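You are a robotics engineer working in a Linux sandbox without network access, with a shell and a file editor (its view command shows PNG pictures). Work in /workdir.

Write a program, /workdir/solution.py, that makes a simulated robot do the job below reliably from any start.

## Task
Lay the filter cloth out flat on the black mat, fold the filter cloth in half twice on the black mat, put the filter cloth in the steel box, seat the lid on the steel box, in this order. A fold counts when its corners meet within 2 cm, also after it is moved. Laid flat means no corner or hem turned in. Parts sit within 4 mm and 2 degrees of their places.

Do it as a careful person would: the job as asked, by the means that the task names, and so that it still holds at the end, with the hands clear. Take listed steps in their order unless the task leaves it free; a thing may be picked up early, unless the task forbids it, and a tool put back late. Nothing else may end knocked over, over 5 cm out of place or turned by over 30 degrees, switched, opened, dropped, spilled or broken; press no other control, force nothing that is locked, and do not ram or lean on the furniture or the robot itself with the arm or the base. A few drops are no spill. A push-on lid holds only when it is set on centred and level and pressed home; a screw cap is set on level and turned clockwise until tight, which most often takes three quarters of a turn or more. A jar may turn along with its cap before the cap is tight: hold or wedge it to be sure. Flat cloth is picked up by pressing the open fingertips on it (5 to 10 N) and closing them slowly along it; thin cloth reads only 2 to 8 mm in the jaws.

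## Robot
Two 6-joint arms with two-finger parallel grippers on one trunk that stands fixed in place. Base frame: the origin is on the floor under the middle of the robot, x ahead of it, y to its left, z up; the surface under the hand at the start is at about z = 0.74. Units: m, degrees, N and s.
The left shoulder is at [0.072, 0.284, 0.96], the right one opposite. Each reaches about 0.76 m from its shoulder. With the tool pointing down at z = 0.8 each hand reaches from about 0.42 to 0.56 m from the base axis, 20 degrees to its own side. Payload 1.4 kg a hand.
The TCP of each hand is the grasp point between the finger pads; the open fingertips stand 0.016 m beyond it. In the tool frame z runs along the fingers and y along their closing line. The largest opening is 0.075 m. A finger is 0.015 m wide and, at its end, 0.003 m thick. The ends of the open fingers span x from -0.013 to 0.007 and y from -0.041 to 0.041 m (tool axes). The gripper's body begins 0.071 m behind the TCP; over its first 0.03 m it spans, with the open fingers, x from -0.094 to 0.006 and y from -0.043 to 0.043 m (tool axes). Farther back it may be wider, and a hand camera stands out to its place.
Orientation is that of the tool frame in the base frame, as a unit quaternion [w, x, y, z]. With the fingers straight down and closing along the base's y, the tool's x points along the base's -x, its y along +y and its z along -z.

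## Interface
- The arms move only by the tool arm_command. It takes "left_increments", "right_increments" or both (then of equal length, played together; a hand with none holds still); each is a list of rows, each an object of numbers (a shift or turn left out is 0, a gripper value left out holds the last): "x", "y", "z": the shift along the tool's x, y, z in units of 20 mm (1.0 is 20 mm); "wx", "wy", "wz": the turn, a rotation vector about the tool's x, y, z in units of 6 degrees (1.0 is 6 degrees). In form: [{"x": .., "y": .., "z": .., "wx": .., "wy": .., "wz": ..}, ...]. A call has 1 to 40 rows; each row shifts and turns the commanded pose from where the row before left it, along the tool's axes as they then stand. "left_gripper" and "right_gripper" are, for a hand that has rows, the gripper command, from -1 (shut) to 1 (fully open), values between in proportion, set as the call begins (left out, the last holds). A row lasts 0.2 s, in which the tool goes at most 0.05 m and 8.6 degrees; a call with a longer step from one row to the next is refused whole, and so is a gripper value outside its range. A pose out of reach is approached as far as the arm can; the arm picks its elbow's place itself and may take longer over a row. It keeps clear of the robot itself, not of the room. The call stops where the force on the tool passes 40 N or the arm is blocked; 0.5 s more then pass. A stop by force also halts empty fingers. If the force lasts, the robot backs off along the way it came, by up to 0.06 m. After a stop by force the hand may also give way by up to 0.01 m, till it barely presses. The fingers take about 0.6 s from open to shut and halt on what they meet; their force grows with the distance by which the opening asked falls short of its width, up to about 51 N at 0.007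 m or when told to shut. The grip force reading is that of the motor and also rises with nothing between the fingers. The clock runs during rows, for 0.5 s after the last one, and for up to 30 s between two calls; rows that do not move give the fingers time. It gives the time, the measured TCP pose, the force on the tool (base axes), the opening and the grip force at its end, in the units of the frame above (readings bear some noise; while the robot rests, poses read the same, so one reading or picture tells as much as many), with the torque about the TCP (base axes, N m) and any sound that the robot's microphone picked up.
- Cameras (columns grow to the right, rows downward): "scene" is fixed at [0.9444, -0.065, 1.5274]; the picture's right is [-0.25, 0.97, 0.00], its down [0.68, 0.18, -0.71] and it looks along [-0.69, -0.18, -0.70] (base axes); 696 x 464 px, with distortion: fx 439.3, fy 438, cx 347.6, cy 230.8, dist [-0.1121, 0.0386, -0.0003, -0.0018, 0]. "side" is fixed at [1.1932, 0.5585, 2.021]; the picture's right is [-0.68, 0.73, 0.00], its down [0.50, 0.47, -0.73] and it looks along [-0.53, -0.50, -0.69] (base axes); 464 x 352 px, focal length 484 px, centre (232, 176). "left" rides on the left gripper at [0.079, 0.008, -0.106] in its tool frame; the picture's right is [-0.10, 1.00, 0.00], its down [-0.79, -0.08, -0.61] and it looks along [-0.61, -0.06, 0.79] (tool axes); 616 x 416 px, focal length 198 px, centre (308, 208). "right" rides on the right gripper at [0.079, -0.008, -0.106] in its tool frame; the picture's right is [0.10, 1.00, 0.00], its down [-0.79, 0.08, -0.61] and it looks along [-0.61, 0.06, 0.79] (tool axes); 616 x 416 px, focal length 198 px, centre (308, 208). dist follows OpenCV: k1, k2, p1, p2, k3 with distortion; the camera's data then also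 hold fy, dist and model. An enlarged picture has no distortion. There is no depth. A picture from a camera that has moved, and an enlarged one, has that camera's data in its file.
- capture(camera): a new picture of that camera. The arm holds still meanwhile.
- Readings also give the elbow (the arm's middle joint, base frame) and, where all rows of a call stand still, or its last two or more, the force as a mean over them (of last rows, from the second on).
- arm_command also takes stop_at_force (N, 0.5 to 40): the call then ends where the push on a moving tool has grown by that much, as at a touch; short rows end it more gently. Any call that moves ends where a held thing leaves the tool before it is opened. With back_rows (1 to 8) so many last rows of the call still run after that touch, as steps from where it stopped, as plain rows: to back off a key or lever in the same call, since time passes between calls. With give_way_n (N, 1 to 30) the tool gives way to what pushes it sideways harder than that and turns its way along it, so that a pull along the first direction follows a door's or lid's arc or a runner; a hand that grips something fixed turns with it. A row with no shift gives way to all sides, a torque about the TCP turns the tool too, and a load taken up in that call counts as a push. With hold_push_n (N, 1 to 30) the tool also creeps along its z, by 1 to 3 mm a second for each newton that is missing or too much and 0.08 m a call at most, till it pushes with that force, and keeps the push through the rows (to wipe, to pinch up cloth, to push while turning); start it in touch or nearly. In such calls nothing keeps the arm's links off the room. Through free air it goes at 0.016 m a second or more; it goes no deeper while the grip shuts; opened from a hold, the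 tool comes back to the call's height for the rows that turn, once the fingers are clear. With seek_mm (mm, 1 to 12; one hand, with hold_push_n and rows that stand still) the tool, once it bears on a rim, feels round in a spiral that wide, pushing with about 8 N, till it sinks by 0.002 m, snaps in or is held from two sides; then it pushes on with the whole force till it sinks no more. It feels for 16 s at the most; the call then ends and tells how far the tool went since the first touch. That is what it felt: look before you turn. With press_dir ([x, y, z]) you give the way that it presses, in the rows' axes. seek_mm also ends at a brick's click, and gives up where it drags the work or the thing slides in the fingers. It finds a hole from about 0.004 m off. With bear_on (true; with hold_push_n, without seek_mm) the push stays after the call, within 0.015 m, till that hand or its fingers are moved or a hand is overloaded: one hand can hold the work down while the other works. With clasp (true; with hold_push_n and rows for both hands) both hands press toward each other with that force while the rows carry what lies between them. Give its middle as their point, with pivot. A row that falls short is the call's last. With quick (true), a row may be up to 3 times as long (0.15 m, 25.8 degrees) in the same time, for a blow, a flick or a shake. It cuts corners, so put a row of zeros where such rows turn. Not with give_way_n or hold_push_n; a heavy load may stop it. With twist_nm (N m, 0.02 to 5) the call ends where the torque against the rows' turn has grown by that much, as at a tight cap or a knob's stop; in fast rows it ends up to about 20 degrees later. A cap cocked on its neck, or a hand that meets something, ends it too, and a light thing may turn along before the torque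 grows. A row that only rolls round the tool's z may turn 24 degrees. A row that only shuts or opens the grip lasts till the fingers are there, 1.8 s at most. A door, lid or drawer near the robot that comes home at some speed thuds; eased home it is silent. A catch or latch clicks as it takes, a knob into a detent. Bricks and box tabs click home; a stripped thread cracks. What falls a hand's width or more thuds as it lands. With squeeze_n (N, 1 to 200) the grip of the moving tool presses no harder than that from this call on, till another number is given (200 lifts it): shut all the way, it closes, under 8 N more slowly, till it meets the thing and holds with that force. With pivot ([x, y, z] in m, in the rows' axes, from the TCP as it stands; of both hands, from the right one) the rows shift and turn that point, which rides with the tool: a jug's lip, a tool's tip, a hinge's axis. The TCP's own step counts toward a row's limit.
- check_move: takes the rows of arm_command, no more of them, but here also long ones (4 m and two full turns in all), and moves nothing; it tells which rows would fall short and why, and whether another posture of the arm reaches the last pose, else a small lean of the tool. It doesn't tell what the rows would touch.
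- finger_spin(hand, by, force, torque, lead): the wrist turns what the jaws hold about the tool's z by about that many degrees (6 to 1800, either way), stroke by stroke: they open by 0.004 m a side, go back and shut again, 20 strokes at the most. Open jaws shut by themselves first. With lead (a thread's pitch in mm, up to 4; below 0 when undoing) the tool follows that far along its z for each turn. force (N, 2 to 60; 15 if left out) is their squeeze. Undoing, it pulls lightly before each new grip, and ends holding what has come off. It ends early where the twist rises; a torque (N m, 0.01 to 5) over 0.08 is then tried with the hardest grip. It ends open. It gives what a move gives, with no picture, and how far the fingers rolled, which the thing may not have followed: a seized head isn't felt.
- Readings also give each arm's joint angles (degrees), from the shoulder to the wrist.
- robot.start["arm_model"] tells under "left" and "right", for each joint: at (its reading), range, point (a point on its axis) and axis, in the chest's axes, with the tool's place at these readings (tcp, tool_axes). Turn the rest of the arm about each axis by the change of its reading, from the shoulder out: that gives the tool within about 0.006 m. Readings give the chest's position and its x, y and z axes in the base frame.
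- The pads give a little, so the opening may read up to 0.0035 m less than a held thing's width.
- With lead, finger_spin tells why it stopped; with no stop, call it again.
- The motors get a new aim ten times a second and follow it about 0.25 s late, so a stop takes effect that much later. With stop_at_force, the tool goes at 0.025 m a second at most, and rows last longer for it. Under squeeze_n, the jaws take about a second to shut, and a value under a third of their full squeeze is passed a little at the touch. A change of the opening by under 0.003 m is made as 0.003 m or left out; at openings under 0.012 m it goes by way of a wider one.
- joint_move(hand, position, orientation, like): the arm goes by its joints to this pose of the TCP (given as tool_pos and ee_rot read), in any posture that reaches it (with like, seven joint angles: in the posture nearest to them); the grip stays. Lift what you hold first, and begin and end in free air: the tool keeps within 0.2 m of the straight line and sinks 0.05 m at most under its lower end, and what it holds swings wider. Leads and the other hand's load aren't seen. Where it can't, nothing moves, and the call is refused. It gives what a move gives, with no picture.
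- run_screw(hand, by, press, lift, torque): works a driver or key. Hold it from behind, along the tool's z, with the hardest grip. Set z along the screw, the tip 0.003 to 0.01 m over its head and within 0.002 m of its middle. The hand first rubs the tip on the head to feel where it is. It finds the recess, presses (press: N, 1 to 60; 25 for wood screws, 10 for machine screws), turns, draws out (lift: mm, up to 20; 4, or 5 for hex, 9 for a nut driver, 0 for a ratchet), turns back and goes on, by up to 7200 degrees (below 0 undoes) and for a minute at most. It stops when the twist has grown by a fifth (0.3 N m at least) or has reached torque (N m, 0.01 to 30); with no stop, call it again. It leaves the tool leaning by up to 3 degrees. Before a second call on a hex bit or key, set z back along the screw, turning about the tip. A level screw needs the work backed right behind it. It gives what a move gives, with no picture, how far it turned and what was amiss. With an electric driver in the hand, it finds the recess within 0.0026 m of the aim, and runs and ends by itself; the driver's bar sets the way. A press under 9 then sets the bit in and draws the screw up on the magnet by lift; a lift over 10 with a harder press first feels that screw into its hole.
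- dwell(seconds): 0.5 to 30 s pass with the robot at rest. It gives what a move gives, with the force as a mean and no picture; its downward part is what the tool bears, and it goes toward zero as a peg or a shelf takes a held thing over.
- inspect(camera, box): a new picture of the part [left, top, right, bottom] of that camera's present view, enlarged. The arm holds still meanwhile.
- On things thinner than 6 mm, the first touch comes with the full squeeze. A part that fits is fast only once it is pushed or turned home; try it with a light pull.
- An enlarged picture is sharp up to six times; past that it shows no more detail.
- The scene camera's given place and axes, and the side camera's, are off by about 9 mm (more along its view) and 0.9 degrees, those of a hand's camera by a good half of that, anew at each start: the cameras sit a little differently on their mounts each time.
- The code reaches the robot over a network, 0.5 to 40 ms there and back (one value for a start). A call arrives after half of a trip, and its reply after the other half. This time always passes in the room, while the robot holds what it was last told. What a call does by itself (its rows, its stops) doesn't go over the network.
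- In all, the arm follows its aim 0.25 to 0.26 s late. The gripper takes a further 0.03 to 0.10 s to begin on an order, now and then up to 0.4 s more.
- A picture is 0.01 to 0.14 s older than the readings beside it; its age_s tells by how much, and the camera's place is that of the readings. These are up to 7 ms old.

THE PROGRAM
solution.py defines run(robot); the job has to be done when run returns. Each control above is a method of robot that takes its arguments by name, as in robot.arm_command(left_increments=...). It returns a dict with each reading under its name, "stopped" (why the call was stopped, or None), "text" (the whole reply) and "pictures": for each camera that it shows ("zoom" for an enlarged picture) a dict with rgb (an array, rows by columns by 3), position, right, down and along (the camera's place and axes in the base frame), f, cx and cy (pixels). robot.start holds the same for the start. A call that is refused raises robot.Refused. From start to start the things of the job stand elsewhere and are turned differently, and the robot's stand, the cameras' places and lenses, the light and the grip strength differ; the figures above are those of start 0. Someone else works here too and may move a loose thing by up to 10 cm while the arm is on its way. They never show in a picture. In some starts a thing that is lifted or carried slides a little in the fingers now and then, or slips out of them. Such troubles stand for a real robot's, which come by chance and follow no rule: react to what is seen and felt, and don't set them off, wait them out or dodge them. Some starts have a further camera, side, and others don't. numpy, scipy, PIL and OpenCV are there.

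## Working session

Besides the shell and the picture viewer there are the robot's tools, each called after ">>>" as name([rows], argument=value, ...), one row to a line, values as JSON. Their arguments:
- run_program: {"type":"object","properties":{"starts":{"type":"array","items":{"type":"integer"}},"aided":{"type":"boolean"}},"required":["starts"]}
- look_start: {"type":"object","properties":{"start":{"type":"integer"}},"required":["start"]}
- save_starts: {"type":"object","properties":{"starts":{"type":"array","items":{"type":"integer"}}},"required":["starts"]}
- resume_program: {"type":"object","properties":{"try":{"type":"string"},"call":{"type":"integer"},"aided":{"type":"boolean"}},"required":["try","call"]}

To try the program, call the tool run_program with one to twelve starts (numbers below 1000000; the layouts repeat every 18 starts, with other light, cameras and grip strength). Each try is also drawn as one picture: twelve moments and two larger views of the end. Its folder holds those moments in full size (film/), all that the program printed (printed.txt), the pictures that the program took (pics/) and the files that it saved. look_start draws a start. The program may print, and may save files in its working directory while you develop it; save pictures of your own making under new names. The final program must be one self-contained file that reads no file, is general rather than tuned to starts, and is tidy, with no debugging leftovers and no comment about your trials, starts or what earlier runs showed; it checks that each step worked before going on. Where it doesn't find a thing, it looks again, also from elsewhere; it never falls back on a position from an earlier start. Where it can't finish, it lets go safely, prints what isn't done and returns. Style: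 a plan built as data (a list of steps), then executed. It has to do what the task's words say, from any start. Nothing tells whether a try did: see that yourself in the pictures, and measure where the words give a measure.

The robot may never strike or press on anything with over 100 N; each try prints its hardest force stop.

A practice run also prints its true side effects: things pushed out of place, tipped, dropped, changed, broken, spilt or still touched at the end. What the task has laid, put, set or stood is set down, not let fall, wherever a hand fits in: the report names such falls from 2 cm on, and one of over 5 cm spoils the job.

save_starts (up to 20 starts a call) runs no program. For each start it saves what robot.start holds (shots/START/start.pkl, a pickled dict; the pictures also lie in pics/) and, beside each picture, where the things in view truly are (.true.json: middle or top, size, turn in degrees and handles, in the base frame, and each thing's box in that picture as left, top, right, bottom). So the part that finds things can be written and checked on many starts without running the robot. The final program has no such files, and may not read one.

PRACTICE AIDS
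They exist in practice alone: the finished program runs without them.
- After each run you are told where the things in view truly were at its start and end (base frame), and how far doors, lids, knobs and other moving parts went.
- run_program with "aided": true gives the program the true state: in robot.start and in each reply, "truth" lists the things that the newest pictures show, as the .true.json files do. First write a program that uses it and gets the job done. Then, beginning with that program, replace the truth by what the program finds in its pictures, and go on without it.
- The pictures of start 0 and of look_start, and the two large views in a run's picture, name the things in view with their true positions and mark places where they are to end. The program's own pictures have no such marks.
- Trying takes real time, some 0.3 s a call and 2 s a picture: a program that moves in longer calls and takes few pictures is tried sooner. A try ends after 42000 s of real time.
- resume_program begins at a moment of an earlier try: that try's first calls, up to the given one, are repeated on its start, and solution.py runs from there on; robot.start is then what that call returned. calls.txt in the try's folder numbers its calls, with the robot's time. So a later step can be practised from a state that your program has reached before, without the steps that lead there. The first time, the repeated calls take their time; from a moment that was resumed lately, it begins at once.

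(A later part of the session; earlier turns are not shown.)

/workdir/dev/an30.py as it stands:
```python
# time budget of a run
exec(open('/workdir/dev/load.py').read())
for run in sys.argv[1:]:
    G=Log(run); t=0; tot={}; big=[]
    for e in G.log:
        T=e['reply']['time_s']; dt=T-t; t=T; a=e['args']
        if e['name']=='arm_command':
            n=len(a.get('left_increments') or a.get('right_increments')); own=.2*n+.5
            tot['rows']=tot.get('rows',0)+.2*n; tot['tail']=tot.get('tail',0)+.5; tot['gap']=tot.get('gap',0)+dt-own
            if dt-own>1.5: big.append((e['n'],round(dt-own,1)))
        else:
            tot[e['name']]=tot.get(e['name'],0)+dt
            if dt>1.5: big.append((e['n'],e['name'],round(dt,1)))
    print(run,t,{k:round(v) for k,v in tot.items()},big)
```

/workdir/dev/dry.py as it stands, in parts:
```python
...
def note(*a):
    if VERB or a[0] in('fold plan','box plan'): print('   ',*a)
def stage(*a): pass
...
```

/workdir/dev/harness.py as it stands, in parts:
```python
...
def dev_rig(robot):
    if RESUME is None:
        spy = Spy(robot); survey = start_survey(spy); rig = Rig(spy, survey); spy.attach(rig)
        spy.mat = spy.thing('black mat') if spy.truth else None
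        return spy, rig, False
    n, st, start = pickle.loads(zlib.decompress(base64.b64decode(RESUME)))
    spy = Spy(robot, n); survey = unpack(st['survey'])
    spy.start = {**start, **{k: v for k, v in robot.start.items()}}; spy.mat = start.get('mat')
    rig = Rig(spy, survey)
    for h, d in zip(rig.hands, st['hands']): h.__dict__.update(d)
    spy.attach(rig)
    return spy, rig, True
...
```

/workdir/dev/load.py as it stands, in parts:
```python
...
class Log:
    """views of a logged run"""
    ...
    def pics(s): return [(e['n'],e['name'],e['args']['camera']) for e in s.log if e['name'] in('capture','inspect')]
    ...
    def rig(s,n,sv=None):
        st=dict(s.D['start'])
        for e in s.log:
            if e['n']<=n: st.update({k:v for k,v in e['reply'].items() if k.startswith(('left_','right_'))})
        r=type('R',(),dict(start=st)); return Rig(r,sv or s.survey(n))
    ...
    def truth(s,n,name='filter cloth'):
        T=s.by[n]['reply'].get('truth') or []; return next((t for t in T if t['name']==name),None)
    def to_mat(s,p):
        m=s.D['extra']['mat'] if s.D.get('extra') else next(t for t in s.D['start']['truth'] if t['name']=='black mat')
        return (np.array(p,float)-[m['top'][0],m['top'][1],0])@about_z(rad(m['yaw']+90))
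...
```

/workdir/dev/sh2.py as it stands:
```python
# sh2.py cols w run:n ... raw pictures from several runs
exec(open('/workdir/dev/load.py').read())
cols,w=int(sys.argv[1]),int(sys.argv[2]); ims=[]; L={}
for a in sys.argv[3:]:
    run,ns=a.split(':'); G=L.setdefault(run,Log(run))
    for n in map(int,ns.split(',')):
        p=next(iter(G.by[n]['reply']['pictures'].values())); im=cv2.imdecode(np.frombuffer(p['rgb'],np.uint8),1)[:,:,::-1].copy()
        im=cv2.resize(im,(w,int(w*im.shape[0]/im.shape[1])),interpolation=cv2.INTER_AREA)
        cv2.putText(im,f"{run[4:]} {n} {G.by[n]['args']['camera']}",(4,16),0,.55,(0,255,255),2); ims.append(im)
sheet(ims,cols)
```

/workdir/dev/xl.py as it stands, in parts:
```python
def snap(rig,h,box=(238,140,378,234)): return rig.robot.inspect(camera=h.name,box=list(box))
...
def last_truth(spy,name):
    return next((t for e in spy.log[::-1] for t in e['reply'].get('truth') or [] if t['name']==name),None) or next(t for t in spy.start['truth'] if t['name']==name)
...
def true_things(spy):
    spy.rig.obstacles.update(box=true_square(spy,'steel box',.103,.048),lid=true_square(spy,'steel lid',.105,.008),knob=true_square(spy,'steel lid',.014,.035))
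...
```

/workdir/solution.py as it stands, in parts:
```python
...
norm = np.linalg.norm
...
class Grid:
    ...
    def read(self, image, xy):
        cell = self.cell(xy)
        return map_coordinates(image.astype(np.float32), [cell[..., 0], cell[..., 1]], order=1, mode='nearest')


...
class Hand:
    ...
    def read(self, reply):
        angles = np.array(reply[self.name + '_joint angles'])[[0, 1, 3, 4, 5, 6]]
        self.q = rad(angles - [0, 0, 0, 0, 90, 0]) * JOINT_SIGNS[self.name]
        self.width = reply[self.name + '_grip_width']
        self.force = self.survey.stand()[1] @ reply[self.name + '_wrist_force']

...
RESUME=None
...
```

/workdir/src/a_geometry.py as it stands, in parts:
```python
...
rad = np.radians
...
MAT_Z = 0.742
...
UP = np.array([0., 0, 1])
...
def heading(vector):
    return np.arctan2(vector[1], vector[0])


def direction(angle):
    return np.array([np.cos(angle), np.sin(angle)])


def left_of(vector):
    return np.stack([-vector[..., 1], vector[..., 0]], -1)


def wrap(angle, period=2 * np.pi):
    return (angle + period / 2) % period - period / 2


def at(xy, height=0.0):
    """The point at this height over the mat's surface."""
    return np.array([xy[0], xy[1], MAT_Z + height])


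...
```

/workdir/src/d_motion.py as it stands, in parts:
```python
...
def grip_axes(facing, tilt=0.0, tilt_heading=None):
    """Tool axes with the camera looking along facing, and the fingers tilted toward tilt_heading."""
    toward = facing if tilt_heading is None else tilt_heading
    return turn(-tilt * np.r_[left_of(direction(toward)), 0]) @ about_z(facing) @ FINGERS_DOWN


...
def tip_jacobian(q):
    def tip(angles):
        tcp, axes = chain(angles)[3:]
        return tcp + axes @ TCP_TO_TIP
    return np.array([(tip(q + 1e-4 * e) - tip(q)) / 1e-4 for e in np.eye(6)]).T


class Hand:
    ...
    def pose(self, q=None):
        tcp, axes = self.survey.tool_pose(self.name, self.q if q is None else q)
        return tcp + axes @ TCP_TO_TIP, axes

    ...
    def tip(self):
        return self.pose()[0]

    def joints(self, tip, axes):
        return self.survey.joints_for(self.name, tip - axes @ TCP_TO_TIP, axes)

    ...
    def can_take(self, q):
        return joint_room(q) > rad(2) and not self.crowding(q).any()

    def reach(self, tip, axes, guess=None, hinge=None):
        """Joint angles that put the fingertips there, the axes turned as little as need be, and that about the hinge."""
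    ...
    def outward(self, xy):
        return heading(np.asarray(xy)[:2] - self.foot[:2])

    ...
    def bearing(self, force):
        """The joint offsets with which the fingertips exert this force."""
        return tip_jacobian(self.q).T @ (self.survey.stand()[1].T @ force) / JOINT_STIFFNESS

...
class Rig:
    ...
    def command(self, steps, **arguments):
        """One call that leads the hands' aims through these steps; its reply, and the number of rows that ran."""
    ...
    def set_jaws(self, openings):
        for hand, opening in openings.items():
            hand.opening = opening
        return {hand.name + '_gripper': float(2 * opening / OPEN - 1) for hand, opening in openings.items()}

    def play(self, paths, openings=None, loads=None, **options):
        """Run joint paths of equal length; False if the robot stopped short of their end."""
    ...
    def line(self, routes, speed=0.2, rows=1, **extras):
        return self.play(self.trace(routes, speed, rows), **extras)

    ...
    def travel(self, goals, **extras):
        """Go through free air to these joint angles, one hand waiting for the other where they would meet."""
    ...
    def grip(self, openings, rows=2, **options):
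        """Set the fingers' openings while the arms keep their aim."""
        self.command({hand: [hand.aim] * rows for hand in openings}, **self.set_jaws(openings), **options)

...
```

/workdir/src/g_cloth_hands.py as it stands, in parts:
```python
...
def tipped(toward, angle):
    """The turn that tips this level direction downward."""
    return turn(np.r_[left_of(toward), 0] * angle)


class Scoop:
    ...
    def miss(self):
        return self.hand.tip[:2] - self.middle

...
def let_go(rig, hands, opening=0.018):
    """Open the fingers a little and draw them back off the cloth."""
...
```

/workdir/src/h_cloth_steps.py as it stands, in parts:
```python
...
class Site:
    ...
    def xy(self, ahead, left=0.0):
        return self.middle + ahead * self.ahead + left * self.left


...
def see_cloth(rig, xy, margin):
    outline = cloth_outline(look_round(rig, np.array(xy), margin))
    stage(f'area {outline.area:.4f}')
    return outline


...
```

```bash
cd /workdir; cat > dev/build.py <<'E'
# build.py exp.py [run_dir call]...  -> dev solution ; build.py final -> final solution
import sys,glob,pickle,base64,zlib
src=''.join(open(f).read() for f in sorted(glob.glob('/workdir/src/[a-y]_*.py')))
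if sys.argv[1]=='final':
    out=''.join(l for l in (src+open('/workdir/src/z_run.py').read()).splitlines(True) if not l.lstrip().startswith(('note(','stage(')))
else:
    res=None
    if len(sys.argv)>2:
        R=[]
        for run,n in zip(sys.argv[2::2],map(int,sys.argv[3::2])):
            D=pickle.load(open(f'/workdir/runs/{run}/log.pkl','rb'))
            st={k:v for k,v in D['start'].items() if k not in('pictures','text')}; T={t['name']:t for t in st.get('truth') or []}
            for e in D['log']:
                if e['n']<=n: st.update({k:v for k,v in e['reply'].items() if k not in('pictures','text')}); T.update({t['name']:t for t in e['reply'].get('truth') or []})
            st['truth']=list(T.values())
            if 'mat' not in st: st['mat']=next((t for t in D['start'].get('truth',[]) if t['name']=='black mat'),None)
            R.append((n,D['states'][n],st))
        res=base64.b64encode(zlib.compress(pickle.dumps(R))).decode()
    out=src+open('/workdir/dev/harness.py').read()+f'RESUME={res!r}\n'+open('/workdir/dev/xl.py').read()+open(sys.argv[1]).read()
compile(out,'s','exec');open('/workdir/solution.py','w').write(out)
E
python3 - <<'E'
s=open('/workdir/dev/harness.py').read()
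s=s.replace("n, st, start = pickle.loads(zlib.decompress(base64.b64decode(RESUME)))","""R = pickle.loads(zlib.decompress(base64.b64decode(RESUME)))
    def off(r): return abs(r[2]['time_s'] - robot.start.get('time_s', r[2]['time_s'])) + norm(np.subtract(r[2]['right_tool_pos'], robot.start.get('right_tool_pos', r[2]['right_tool_pos'])))
    n, st, start = min(R, key=off)""")
s=s.replace("spy.start = {**start, **{k: v for k, v in robot.start.items()}}; spy.mat = start.get('mat')","spy.start = {**start, **{k: v for k, v in robot.start.items()}, 'truth': start['truth']}; spy.mat = start.get('mat'); spy.truth = start['truth']")
open('/workdir/dev/harness.py','w').write(s)
s=open('/workdir/dev/an30.py').read().replace("T=e['reply']['time_s']","T=e['reply'].get('time_s',t)"); open('/workdir/dev/an30.py','w').write(s)
E
python3 dev/an30.py 012_start17 012_start7 012_start12; sed -n 157,163p runs/012_start7/calls.txt; cat dev/dry.py; python3 - <<'E'
exec(open('/workdir/dev/load.py').read())
G=Log('012_start17'); print(G.truth(79)); print(G.by[82]['reply'].keys()); print(G.by[82]['reply']['text'][:600])
E
```

```text
012_start17 195.0 {'rows': 117, 'tail': 34, 'gap': 44, 'capture': 0, 'inspect': 0} [(24, 1.5), (60, 4.5), (83, 13.6), (90, 2.0), (112, 1.9)]
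012_start7 294.9 {'rows': 160, 'tail': 64, 'gap': 69, 'capture': 0, 'inspect': 0, 'dwell': 2} [(43, 4.8), (46, 1.5), (102, 4.0), (104, 'dwell', 1.6), (127, 17.3), (134, 2.1), (145, 2.2), (161, 2.7), (170, 2.0), (184, 2.0), (195, 2.0)]
012_start12 399.7 {'rows': 220, 'tail': 96, 'gap': 83, 'capture': 0, 'inspect': 0, 'joint_move': 1} [(35, 4.8), (178, 4.4), (227, 12.5), (234, 2.1), (250, 2.1), (256, 2.0), (267, 2.2), (278, 2.3)]
157 242.5 s inspect
158 242.5 s inspect
159 242.6 s capture
160 242.7 s capture
161 249.3 s arm_command
162 249.3 s capture
163 251.1 s arm_command
# dry.py layout.. : kinematic dry run of the cloth steps with scripted outlines
exec(open('/workdir/dev/load.py').read())
VERB='-v' in sys.argv
def note(*a):
    if VERB or a[0] in('fold plan','box plan'): print('   ',*a)
def stage(*a): pass
VARIANT=dict(pull=.008,short=0.025,drop=.022,last=75,grip='corner',along=-.03,lax=.12)
_hl=open('/workdir/src/h_cloth_steps.py').read().replace('if norm(left.tip - right.tip) < span + 0.018:','if norm(left.tip - right.tip) > 0.29:'); exec(compile(_hl,'h','exec'))
class Kin:
    Refused=RuntimeError
    def __init__(s,start):
        s.start=start; s.t=0; s.q={h:rad(np.array(start[h+'_joint angles'])[[0,1,3,4,5,6]]-[0,0,0,0,90,0])*JOINT_SIGNS[h] for h in HANDS}; s.c={h:q.copy() for h,q in s.q.items()}; s.w=dict.fromkeys(HANDS,.075); s.rig=None; s.worst={}
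    def reply(s):
        r=dict(stopped=None,text='',time_s=s.t)
        for h in HANDS:
            r[h+'_joint angles']=np.insert(np.degrees(s.q[h]*JOINT_SIGNS[h])+[0,0,0,0,90,0],2,0); r[h+'_grip_width']=s.w[h]; r[h+'_wrist_force']=np.zeros(3)
        return r
    def arm_command(s,**k):
        n=len(k.get('left_increments') or k['right_increments']); assert 0<n<=40; s.t+=.2*n+.5
        import inspect; who='/'.join([f.function for f in inspect.stack(0) if f.function not in('arm_command','command','play','line','<module>')][:2])
        for i in range(n):
            for h in HANDS:
                if h+'_increments' in k:
                    row=k[h+'_increments'][i]; tcp,A=chain(s.c[h])[3:]; d=.02*np.array([row[a] for a in 'xyz']); w=rad(6)*np.array([row[a] for a in('wx','wy','wz')]); assert norm(d)<=.05 and norm(w)<=rad(8.6)
                    s.c[h]=solve_chain(tcp+A@d,A@turn(w)); st=stiction(s.q[h]); s.q[h]=np.clip(s.q[h],s.c[h]-st,s.c[h]+st)
            if min(x.pose(s.q[x.name])[0][2] for x in s.rig.hands)<MAT_Z-.004: continue
            B=[x.balls(s.q[x.name]) for x in s.rig.hands]
            for key,v in [('arms',gap_between(*B))]+[('crowd'+x.name[0],-x.crowding(s.q[x.name]).max()) for x in s.rig.hands]+[(nm,min(t.gaps(b).min() for b in B)) for nm,t in s.rig.obstacles.items()]: s.worst[key]=min(s.worst.get(key,(9,'')),(v,who+(f' {[int(s.rig.obstacles[key].gaps(b).argmin()) for b in B]}' if key in s.rig.obstacles else f' {s.rig.hands[key[-1]=="r"].crowding(s.q[HANDS[key[-1]=="r"]]).argmax()}' if key[0]=='c' else '')+f' {np.degrees(s.q[HANDS[key!="crowdl"]]).round()}'))
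        for h in HANDS:
            if h+'_gripper' in k: s.w[h]=max((k[h+'_gripper']+1)/2*.075,.008)
        return s.reply()
    def dwell(s,seconds): s.t+=seconds; return s.reply()
    def report(s,tag): print(f'  {tag} t={s.t:.0f}',{k:(round(float(v)*1e3),w) for k,(v,w) in s.worst.items() if v<(-.004 if k[0]=='c' else .012)}); s.worst={}
def poly(P):
    m=np.zeros(TABLE_GRID.xy.shape[:2],np.uint8); cv2.fillPoly(m,[np.int32(TABLE_GRID.cell(np.array(P))[:,::-1]*16)],1,shift=4); return Outline(m)
NOW=[None]
def cloth_outline(v): return NOW[0]
Rig.look=Rig.zoom=lambda s,*a:None
Rig.fixed_views=lambda s,*a:[]
def make(n):
    st=pickle.load(open(f'/workdir/shots/{n}/start.pkl','rb')); T={t['name']:t for t in json.load(open(f'/workdir/shots/{n}/pics/000_scene.true.json'))['things']}; m=T['black mat']
    sv=Survey(st,np.array(m['top'][:2]),rad(m['yaw']+90)); r=Kin(st); rig=r.rig=Rig(r,sv)
    sq=lambda t,*a:Square((np.array(t['centre'])-m['top'])@about_z(rad(m['yaw']+90)),rad(t['yaw']-m['yaw']),*a)
    rig.obstacles.update(box=sq(T['steel box'],.103,.048),lid=sq(T['steel lid'],.105,.008),knob=sq(T['steel lid'],.014,.035))
    return r,rig
def rect(site,a,b,c,d): return poly([site.xy(a,c),site.xy(b,c),site.xy(b,d),site.xy(a,d)])
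if __name__=='__main__':
  for n in [int(a) for a in sys.argv[1:] if a!='-v']:
    r,rig=make(n); site=choose_site(rig); h=.159; print(n,site.middle); t0=time.time()
    look_round(rig,np.zeros(2),.2); r.report('start')
    NOW[0]=poly([(-.07,.26),(-.2,.37),(-.08,.45),(.02,.36)]); trail_out(rig,site,take(rig,choose_corner(rig,NOW[0],[]))[0]); look_round(rig,np.zeros(2),.2); r.report('trail')
    for tag,o in (('tri',poly([(-.13,.28),(-.13,-.15),(.09,.07)])),('sq',rect(site,-h,h,-h,h))):
        NOW[0]=o; sc=take(rig,choose_hem(rig,site,o,[])); print('   ',[s.xy for s in sc]); hang_and_lay(rig,site,sc); look_round(rig,np.zeros(2),.2); r.report(tag)
    print('  flaw',flaw(o,site))
    fold_far_to_near(rig,site,o); r.report('fold1'); NOW[0]=o=rect(site,-h,0,-h,h)
    fold_sideways(rig,site,o); r.report('fold2'); NOW[0]=o=rect(site,-h,0,-h,0) if site.stack[1]<0 else rect(site,-h,0,0,h)
    box_cloth(rig,site,o); r.report('box'); print('  cpu',round(time.time()-t0))
{'name': 'filter cloth', 'centre': [0.377, 0.065, 0.744], 'corners': [[0.302, -0.093, 0.753], [0.461, -0.099, 0.746], [0.459, 0.228, 0.743], [0.299, 0.227, 0.743]], 'top_z': 0.754, 'own_corners': [[0.299, 0.227, 0.743], [0.305, -0.089, 0.743], [0.302, -0.093, 0.753], [0.312, 0.22, 0.751]], 'lies_open': 0.52}
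dict_keys(['stopped', 'text', 'taken', 'truth', 'pictures'])
taken
```

```bash
cd /workdir; cat > dev/xp.py <<'E'
class Pin(Scoop):
    def __init__(s,hand,xy,inward,opening,margin,lean,force=7,layers=2,tilt=0,side=None):
        s.hand,s.xy,s.inward,s.bisector,s.opening,s.layers,s.force=hand,np.array(xy[:2]),inward,inward,opening,layers,force
        s.middle=s.xy+inward*(opening/2-margin); s.pinch=s.middle; best=None
        for sd in ((1,-1) if side is None else (side,)):
            facing=hand.outward(xy)+wrap(heading(inward)+sd*np.pi/2-hand.outward(xy))
            for t in np.arange(rad(tilt),rad(43),rad(2)):
                axes=tipped(inward,-rad(lean))@grip_axes(facing,t); q=hand.joints(at(s.middle),axes)
                if hand.can_take(q):
                    c=t+abs(q[5])*.1
                    if best is None or c<best[0]: best=(c,facing,t,axes,q)
                    break
        _,s.facing,s.tilt,s.axes,s.q=best
def pin_test(rig,pins,lift=.05,inward=.02,squeeze=30,closer=None,back=False):
    rig.travel({s.hand:s.pose(.04) for s in pins},openings={s.hand:s.opening for s in pins})
    rig.line({s.hand:[s.pose(.012)] for s in pins},rows=3)
    rig.line({s.hand:[s.pose(-.003)] for s in pins},speed=.03)
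    rig.play({s.hand:[s.hand.goal] for s in pins},loads={s.hand:s.hand.bearing(-s.force*UP) for s in pins})
    note(*[f'press {s.hand.name[0]} face {np.degrees(s.facing):.0f} tilt {np.degrees(s.tilt):.0f} lean {np.degrees(np.arcsin(s.hand.pose()[1][2,1]*np.sign(s.hand.pose()[1][:2,1]@s.inward))):.1f} z{(s.hand.tip[2] - MAT_Z) * 1e3:.1f} off {s.miss() @ s.inward * 1e3:.0f},{s.miss() @ left_of(s.inward) * 1e3:.0f} F{s.hand.force[2]:.0f} |' for s in pins])
    for s in pins: snap(rig,s.hand)
    if closer: closer(rig,pins)
    else: rig.grip({s.hand:0.0 for s in pins},rows=4,squeeze_n=squeeze)
    for s in pins: s.pinch=s.hand.tip[:2]; snap(rig,s.hand)
    rig.line({s.hand:[s.pose(lift,s.pinch+inward*s.inward)] for s in pins},speed=.1)
    for s in pins: stage('held',[s],.05)
    if back:
        rig.line({s.hand:[s.pose(.004,s.pinch)] for s in pins},speed=.1); let_go(rig,[s.hand for s in pins],.03)
def open_corners(spy):
    C=to_mat(spy,last_truth(spy,'filter cloth')['own_corners']); C=C[np.argsort(-C[:,1])]
    return C[:2,:2].mean(0),C[2:,:2].mean(0)
E
cat dev/xp.py > dev/x9.py; cat >> dev/x9.py <<'E'
def experiment(spy,rig,resumed):
    true_things(spy); L,R=open_corners(spy); note(L,R)
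    dl,dr=direction(rad(-45)),direction(rad(45))
    pin_test(rig,[Pin(rig.left,L,dl,.055,-.012,0),Pin(rig.right,R,dr,.064,.007,3)],back=True)
    # mid hem, both fingers on, closing along the hem
    M=(L+R)/2+[.02,0]
    pin_test(rig,[Pin(rig.left,M+[0,.03],direction(rad(-90)),.06,0,0,layers=2)],inward=0)
E
python3 dev/build.py dev/x9.py 012_start17 82 012_start7 126; sed -n 123,127p runs/012_start7/calls.txt
```

```text
123 181.7 s inspect
124 181.7 s inspect
125 181.7 s capture
126 181.8 s capture
127 202.3 s arm_command
```

>>> resume_program(try="012_start17", call=82, aided=true)

```text
start 17: the program ran to its end; ended at 150 s after 27 calls; force stops 0; side effects: filter cloth is still touched; picture: runs/013_start17/film.png
truly, at the start (base frame, m): filter cloth middle [0.399, 0.304, 0.757], its own corners [[0.391, 0.382, 0.743], [0.477, 0.292, 0.741], [0.479, 0.201, 0.743], [0.255, 0.291, 0.741]], 29% lying open; black mat top [0.48, 0.03, 0.742], turned -90.0 degrees; cloth box top [0.38, -0.287, 0.744], turned -90.0 degrees; steel lid middle [0.642, -0.254, 0.758], turned -76.0 degrees; steel box middle [0.38, -0.287, 0.765], turned -90.0 degrees
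truly, at the end (base frame, m): filter cloth middle [0.363, 0.065, 0.753], its own corners [[0.299, 0.227, 0.743], [0.308, -0.083, 0.743], [0.268, -0.053, 0.743], [0.28, 0.172, 0.752]], 48% lying open; black mat top [0.48, 0.03, 0.742], turned -90.0 degrees; cloth box top [0.349, -0.287, 0.744], turned -87.0 degrees; steel lid middle [0.642, -0.254, 0.758], turned -76.0 degrees; steel box middle [0.349, -0.287, 0.765], turned -87.0 degrees
```

```bash
cd /workdir; ls -t runs | head -2; cat runs/$(ls -t runs | head -1)/notes.txt
```

```text
013_start17
012_start12
[82 0s] [-174, 194] [-176, -121]
[86 128s] press l face 45 tilt 0 lean -0.9 z-2.0 off -5,-2 F13 | press r face -45 tilt 0 lean 2.4 z-0.9 off -3,1 F16 |
[94 134s]    held l w21 z50 pinch 29 tool [[-8, 1, 0], [-2, 58, 49]]
[96 134s]    held r w27 z50 pinch 33 tool [[-1, -1, 0], [-21, -1, -26]]
[103 145s] press l face 0 tilt 0 lean -0.5 z-2.3 off -2,-3 F12 |
[109 150s]    held l w21 z48 pinch 25 tool [[42, 102, 38], [54, -123, 48]]
```

```bash
cd /workdir; cat runs/013_start17/calls.txt | tail -28 | awk '{printf "%s:%s ",$1,$4}'; python3 dev/sh2.py 4 480 013_start17:87,90,88,91,93,94,95,96,104,106,108,109
```

```text
82:capture 83:arm_command 84:arm_command 85:arm_command 86:arm_command 87:inspect 88:inspect 89:arm_command 90:inspect 91:inspect 92:arm_command 93:inspect 94:inspect 95:inspect 96:inspect 97:arm_command 98:arm_command 99:arm_command 100:arm_command 101:arm_command 102:arm_command 103:arm_command 104:inspect 105:arm_command 106:inspect 107:arm_command 108:inspect 109:inspect 
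```

View /workdir/dev/t.png

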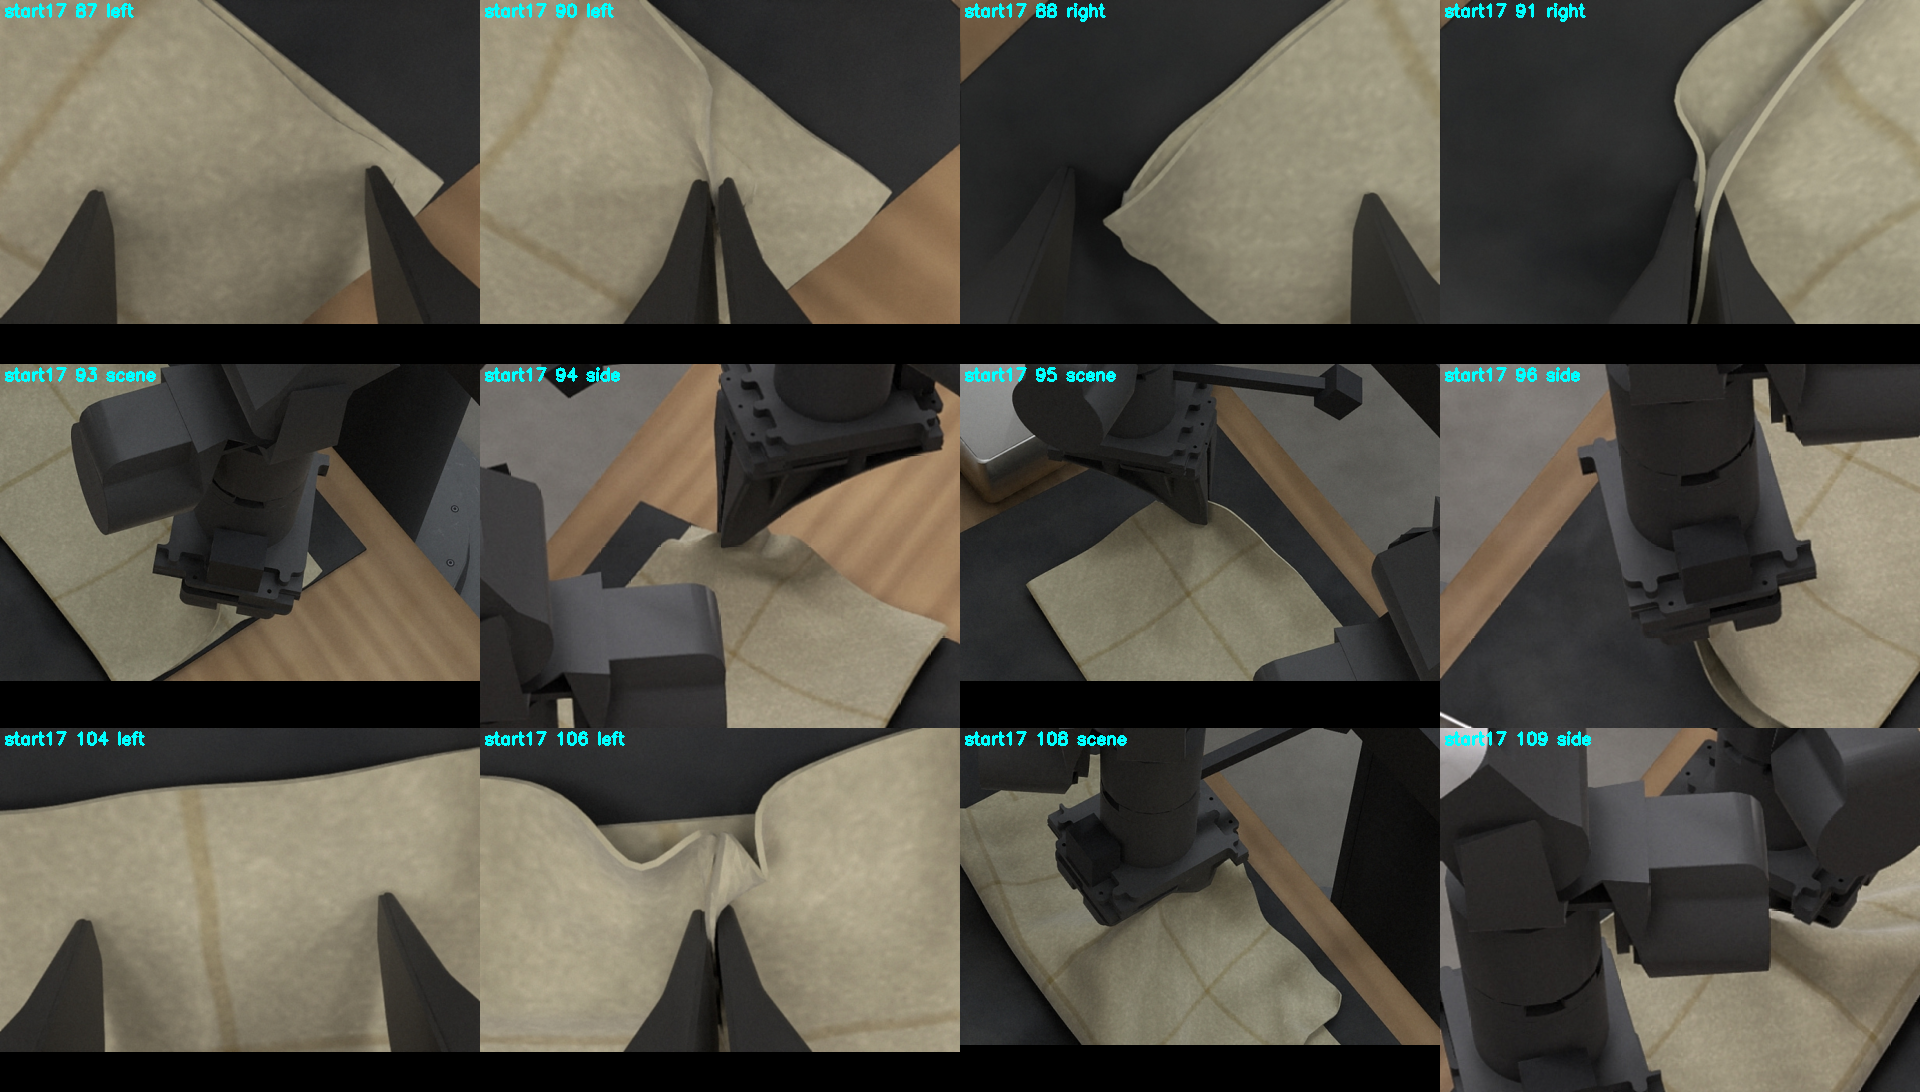

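```bash
cd /workdir
cat >> dev/xp.py <<'E'
def sweeper(rows=6,lean=12,extra=.003):
    def f(rig,pins):
        paths={}
        for s in pins:
            t0=s.hand.tip; A0=s.axes; paths[s.hand]=[]
            for k in range(1,rows+1):
                u=k/rows; A=tipped(s.inward,-rad(lean)*u**1.5)@A0
                paths[s.hand].append(s.hand.reach(at(t0[:2]+u*(s.opening/2+extra)*s.inward,-.001+.005*np.sin(s.tilt)),A,s.q))
            s.axes=A; s.q=paths[s.hand][-1]; s.t0=t0
        rig.play(paths,openings={s.hand:0.0 for s in pins},loads={s.hand:s.hand.bearing(-s.force*UP) for s in pins},squeeze_n=30)
        note('swept',*[f'w{s.hand.width*1e3:.1f} drift {(s.hand.tip-s.t0)[:2]@s.inward*1e3:.0f} of {s.opening*500:.0f} z{(s.hand.tip[2]-MAT_Z)*1e3:.1f} lean {np.degrees(np.arcsin(s.hand.pose()[1][2,1]*np.sign(s.hand.pose()[1][:2,1]@s.inward))):.1f}' for s in pins])
    return f
E
cat dev/xp.py > dev/x9.py; cat >> dev/x9.py <<'E'
def experiment(spy,rig,resumed):
    true_things(spy); L,R=open_corners(spy); note(L,R)
    dl,dr=direction(rad(-45)),direction(rad(45))
    h=rig.left
    for n in (1,2,4):
        rig.grip({h:.06},rows=1); t=spy.t
        rig.command({h:[h.aim+[(k%2==0)*.01,0,0,0,0,0] for k in range(n)]},**rig.set_jaws({h:0.0}),squeeze_n=30); note(n,spy.t-t,h.width)
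    pin_test(rig,[Pin(rig.left,L,dl,.048,.008,3),Pin(rig.right,R,dr,.058,.008,3)],back=True,closer=sweeper())
    stage('end',[Pin(rig.left,L,dl,.048,.008,3)],.05); see_cloth(rig,(-.1,.03),.16)
E
python3 dev/build.py dev/x9.py 012_start17 82 012_start7 126
```

```text
(no output)
```

>>> resume_program(try="012_start17", call=82, aided=true)

```text
start 17: the program ran to its end; ended at 149 s after 30 calls; force stops 0; side effects: none; picture: runs/014_start17/film.png
truly, at the start (base frame, m): filter cloth middle [0.399, 0.304, 0.757], its own corners [[0.391, 0.382, 0.743], [0.477, 0.292, 0.741], [0.479, 0.201, 0.743], [0.255, 0.291, 0.741]], 29% lying open; black mat top [0.48, 0.03, 0.742], turned -90.0 degrees; cloth box top [0.38, -0.287, 0.744], turned -90.0 degrees; steel lid middle [0.642, -0.254, 0.758], turned -76.0 degrees; steel box middle [0.38, -0.287, 0.765], turned -90.0 degrees
truly, at the end (base frame, m): filter cloth middle [0.366, 0.065, 0.744], its own corners [[0.3, 0.226, 0.743], [0.303, -0.086, 0.743], [0.288, -0.089, 0.763], [0.292, 0.221, 0.75]], 51% lying open; black mat top [0.48, 0.03, 0.742], turned -90.0 degrees; cloth box top [0.349, -0.287, 0.744], turned -87.0 degrees; steel lid middle [0.642, -0.254, 0.758], turned -76.0 degrees; steel box middle [0.349, -0.287, 0.765], turned -87.0 degrees
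```

```bash
cd /workdir; R=$(ls -t runs | head -1); cat runs/$R/notes.txt; grep -v arm_command runs/$R/calls.txt | tail -18 | awk '{printf "%s ",$1}'
```

```text
[82 0s] [-174, 194] [-176, -121]
[84 124s] 1 1.200 0.032
[86 126s] 2 1.000 0.035
[88 128s] 4 1.400 0.031
[92 136s] press l face 45 tilt 0 lean 2.0 z-2.8 off -6,-3 F13 | press r face -45 tilt 0 lean 2.5 z-0.8 off -3,0 F15 |
[95 138s] swept w2.1 drift 1 of 24 z-2.7 lean 9.8 w9.9 drift -4 of 29 z-1.8 lean 7.6
[100 140s]    held l w23 z50 pinch 11 tool [[-6, 1, -12], [-4, 49, 37]]
[102 140s]    held r w25 z46 pinch 14 tool [[-2, -3, 0], [3, -2, -16]]
[107 144s]    end l w302 z70 pinch 16 tool [[-2, 21, 59], [-11, 21, 66]]
[112 148s] == area 0.0515 open 0.510 top 0.763 [[-180, 196, 1], [-177, -116, 1], [-192, -119, 21], [-188, 191, 8]]
79 80 81 82 93 94 96 97 99 100 101 102 106 107 109 110 111 112 
```

```bash
cd /workdir; cat >> dev/xp.py <<'E'
def lean_of(s): return np.degrees(np.arcsin(s.hand.pose()[1][2,1]*np.sign(s.hand.pose()[1][:2,1]@s.inward)))
def sweeper(lean=8,mu=.6,extra=1.5):
    def f(rig,pins):
        paths={}; rows=int(max(s.opening for s in pins)/.0052)+1
        for s in pins:
            t0=s.hand.tip; A0=s.axes; paths[s.hand]=[]
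            for k in range(1,rows+1):
                u=min(k*.0052/s.opening,1); A=tipped(s.inward,-rad(lean)*u**2)@A0
                paths[s.hand].append(s.hand.reach(at(t0[:2]+u*(s.opening/2-.001)*s.inward,-.002+.005*np.sin(s.tilt)),A,s.q))
            s.axes=A; s.q=paths[s.hand][-1]; s.t0=t0
            L=s.hand.bearing(np.r_[s.inward*mu*(s.force+extra),-s.force]); s.L=L
            note('compliance',tip_jacobian(s.hand.q)@s.hand.bearing(np.r_[s.inward,0]),tip_jacobian(s.hand.q)@s.hand.bearing(-UP))
        rig.play({s.hand:[s.hand.goal] for s in pins},loads={s.hand:s.L for s in pins})
        note('preload',*[f'drift {(s.hand.tip-s.t0)[:2]@s.inward*1e3:.0f} z{(s.hand.tip[2]-MAT_Z)*1e3:.1f} lean {lean_of(s):.1f}' for s in pins])
        rig.play(paths,openings={s.hand:0.0 for s in pins},loads={s.hand:s.L for s in pins},squeeze_n=30)
        note('swept',*[f'w{s.hand.width*1e3:.1f} drift {(s.hand.tip-s.t0)[:2]@s.inward*1e3:.0f} of {s.opening*500:.0f} z{(s.hand.tip[2]-MAT_Z)*1e3:.1f} lean {lean_of(s):.1f}' for s in pins])
    return f
E
cat dev/xp.py > dev/x9.py; cat >> dev/x9.py <<'E'
def experiment(spy,rig,resumed):
    true_things(spy); L,R=open_corners(spy); note(L,R)
    dl,dr=direction(rad(-45)),direction(rad(45))
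    pin_test(rig,[Pin(rig.left,L+[-.003,.003],dl,.05,.004,5,force=2),Pin(rig.right,R,dr,.05,.005,5,force=4)],back=True,closer=sweeper())
    see_cloth(rig,(-.1,.03),.16)
E
python3 dev/build.py dev/x9.py 012_start17 82 012_start7 126
cat > dev/last.sh <<'E'
#!/bin/bash
# last.sh cols w : notes + all zoomed pictures of the newest run
cd /workdir; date; R=$(ls -t runs | head -1); cat runs/$R/notes.txt | cut -c1-220
python3 - $R "$@" <<'P'
import sys,subprocess
exec(open('/workdir/dev/load.py').read())
R=sys.argv[1]; G=Log(R); which=sys.argv[4] if len(sys.argv)>4 else 'left,right,scene,side'
ns=[n for n,k,c in G.pics() if k=='inspect' and c in which]
subprocess.run(['python3','dev/sh2.py',sys.argv[2],sys.argv[3],R+':'+','.join(map(str,ns))])
P
E
chmod +x dev/last.sh
```

```text
(no output)
```

>>> resume_program(try="012_start17", call=82, aided=true)

```text
start 17: the program ran to its end; ended at 143 s after 23 calls; force stops 0; side effects: none; picture: runs/015_start17/film.png
truly, at the start (base frame, m): filter cloth middle [0.399, 0.304, 0.757], its own corners [[0.391, 0.382, 0.743], [0.477, 0.292, 0.741], [0.479, 0.201, 0.743], [0.255, 0.291, 0.741]], 29% lying open; black mat top [0.48, 0.03, 0.742], turned -90.0 degrees; cloth box top [0.38, -0.287, 0.744], turned -90.0 degrees; steel lid middle [0.642, -0.254, 0.758], turned -76.0 degrees; steel box middle [0.38, -0.287, 0.765], turned -90.0 degrees
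truly, at the end (base frame, m): filter cloth middle [0.38, 0.066, 0.746], its own corners [[0.309, 0.223, 0.743], [0.33, -0.075, 0.745], [0.331, -0.087, 0.758], [0.315, 0.213, 0.76]], 49% lying open; black mat top [0.48, 0.03, 0.742], turned -90.0 degrees; cloth box top [0.349, -0.287, 0.744], turned -87.0 degrees; steel lid middle [0.642, -0.254, 0.758], turned -76.0 degrees; steel box middle [0.349, -0.287, 0.765], turned -87.0 degrees
```

```bash
cd /workdir; dev/last.sh 4 400 left,right,side
```

```text
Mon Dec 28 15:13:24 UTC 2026
[82 0s] [-174, 194] [-176, -121]
[86 128s] press l face 45 tilt 0 lean 4.2 z-1.1 off -3,-1 F10 | press r face -45 tilt 0 lean 4.8 z0.4 off -1,1 F10 |
[88 128s] compliance [8, -4, 2] [-1, 1, -1]
[88 128s] compliance [8, 6, 2] [-1, -2, -2]
[89 129s] preload drift 1 z-0.9 lean 4.6 drift -0 z0.5 lean 4.9
[90 133s] swept w2.7 drift 33 of 25 z0.0 lean 15.5 w2.5 drift 42 of 25 z2.5 lean 16.8
[95 134s]    held l w27 z49 pinch 51 tool [[0, 0, -5], [-5, 0, -20]]
[97 134s]    held r w25 z48 pinch 62 tool [[-2, -2, 0], [-10, -2, -25]]
[105 143s] == area 0.0492 open 0.490 top 0.764 [[-171, 193, 1], [-150, -105, 3], [-149, -117, 16], [-165, 183, 18]]
```

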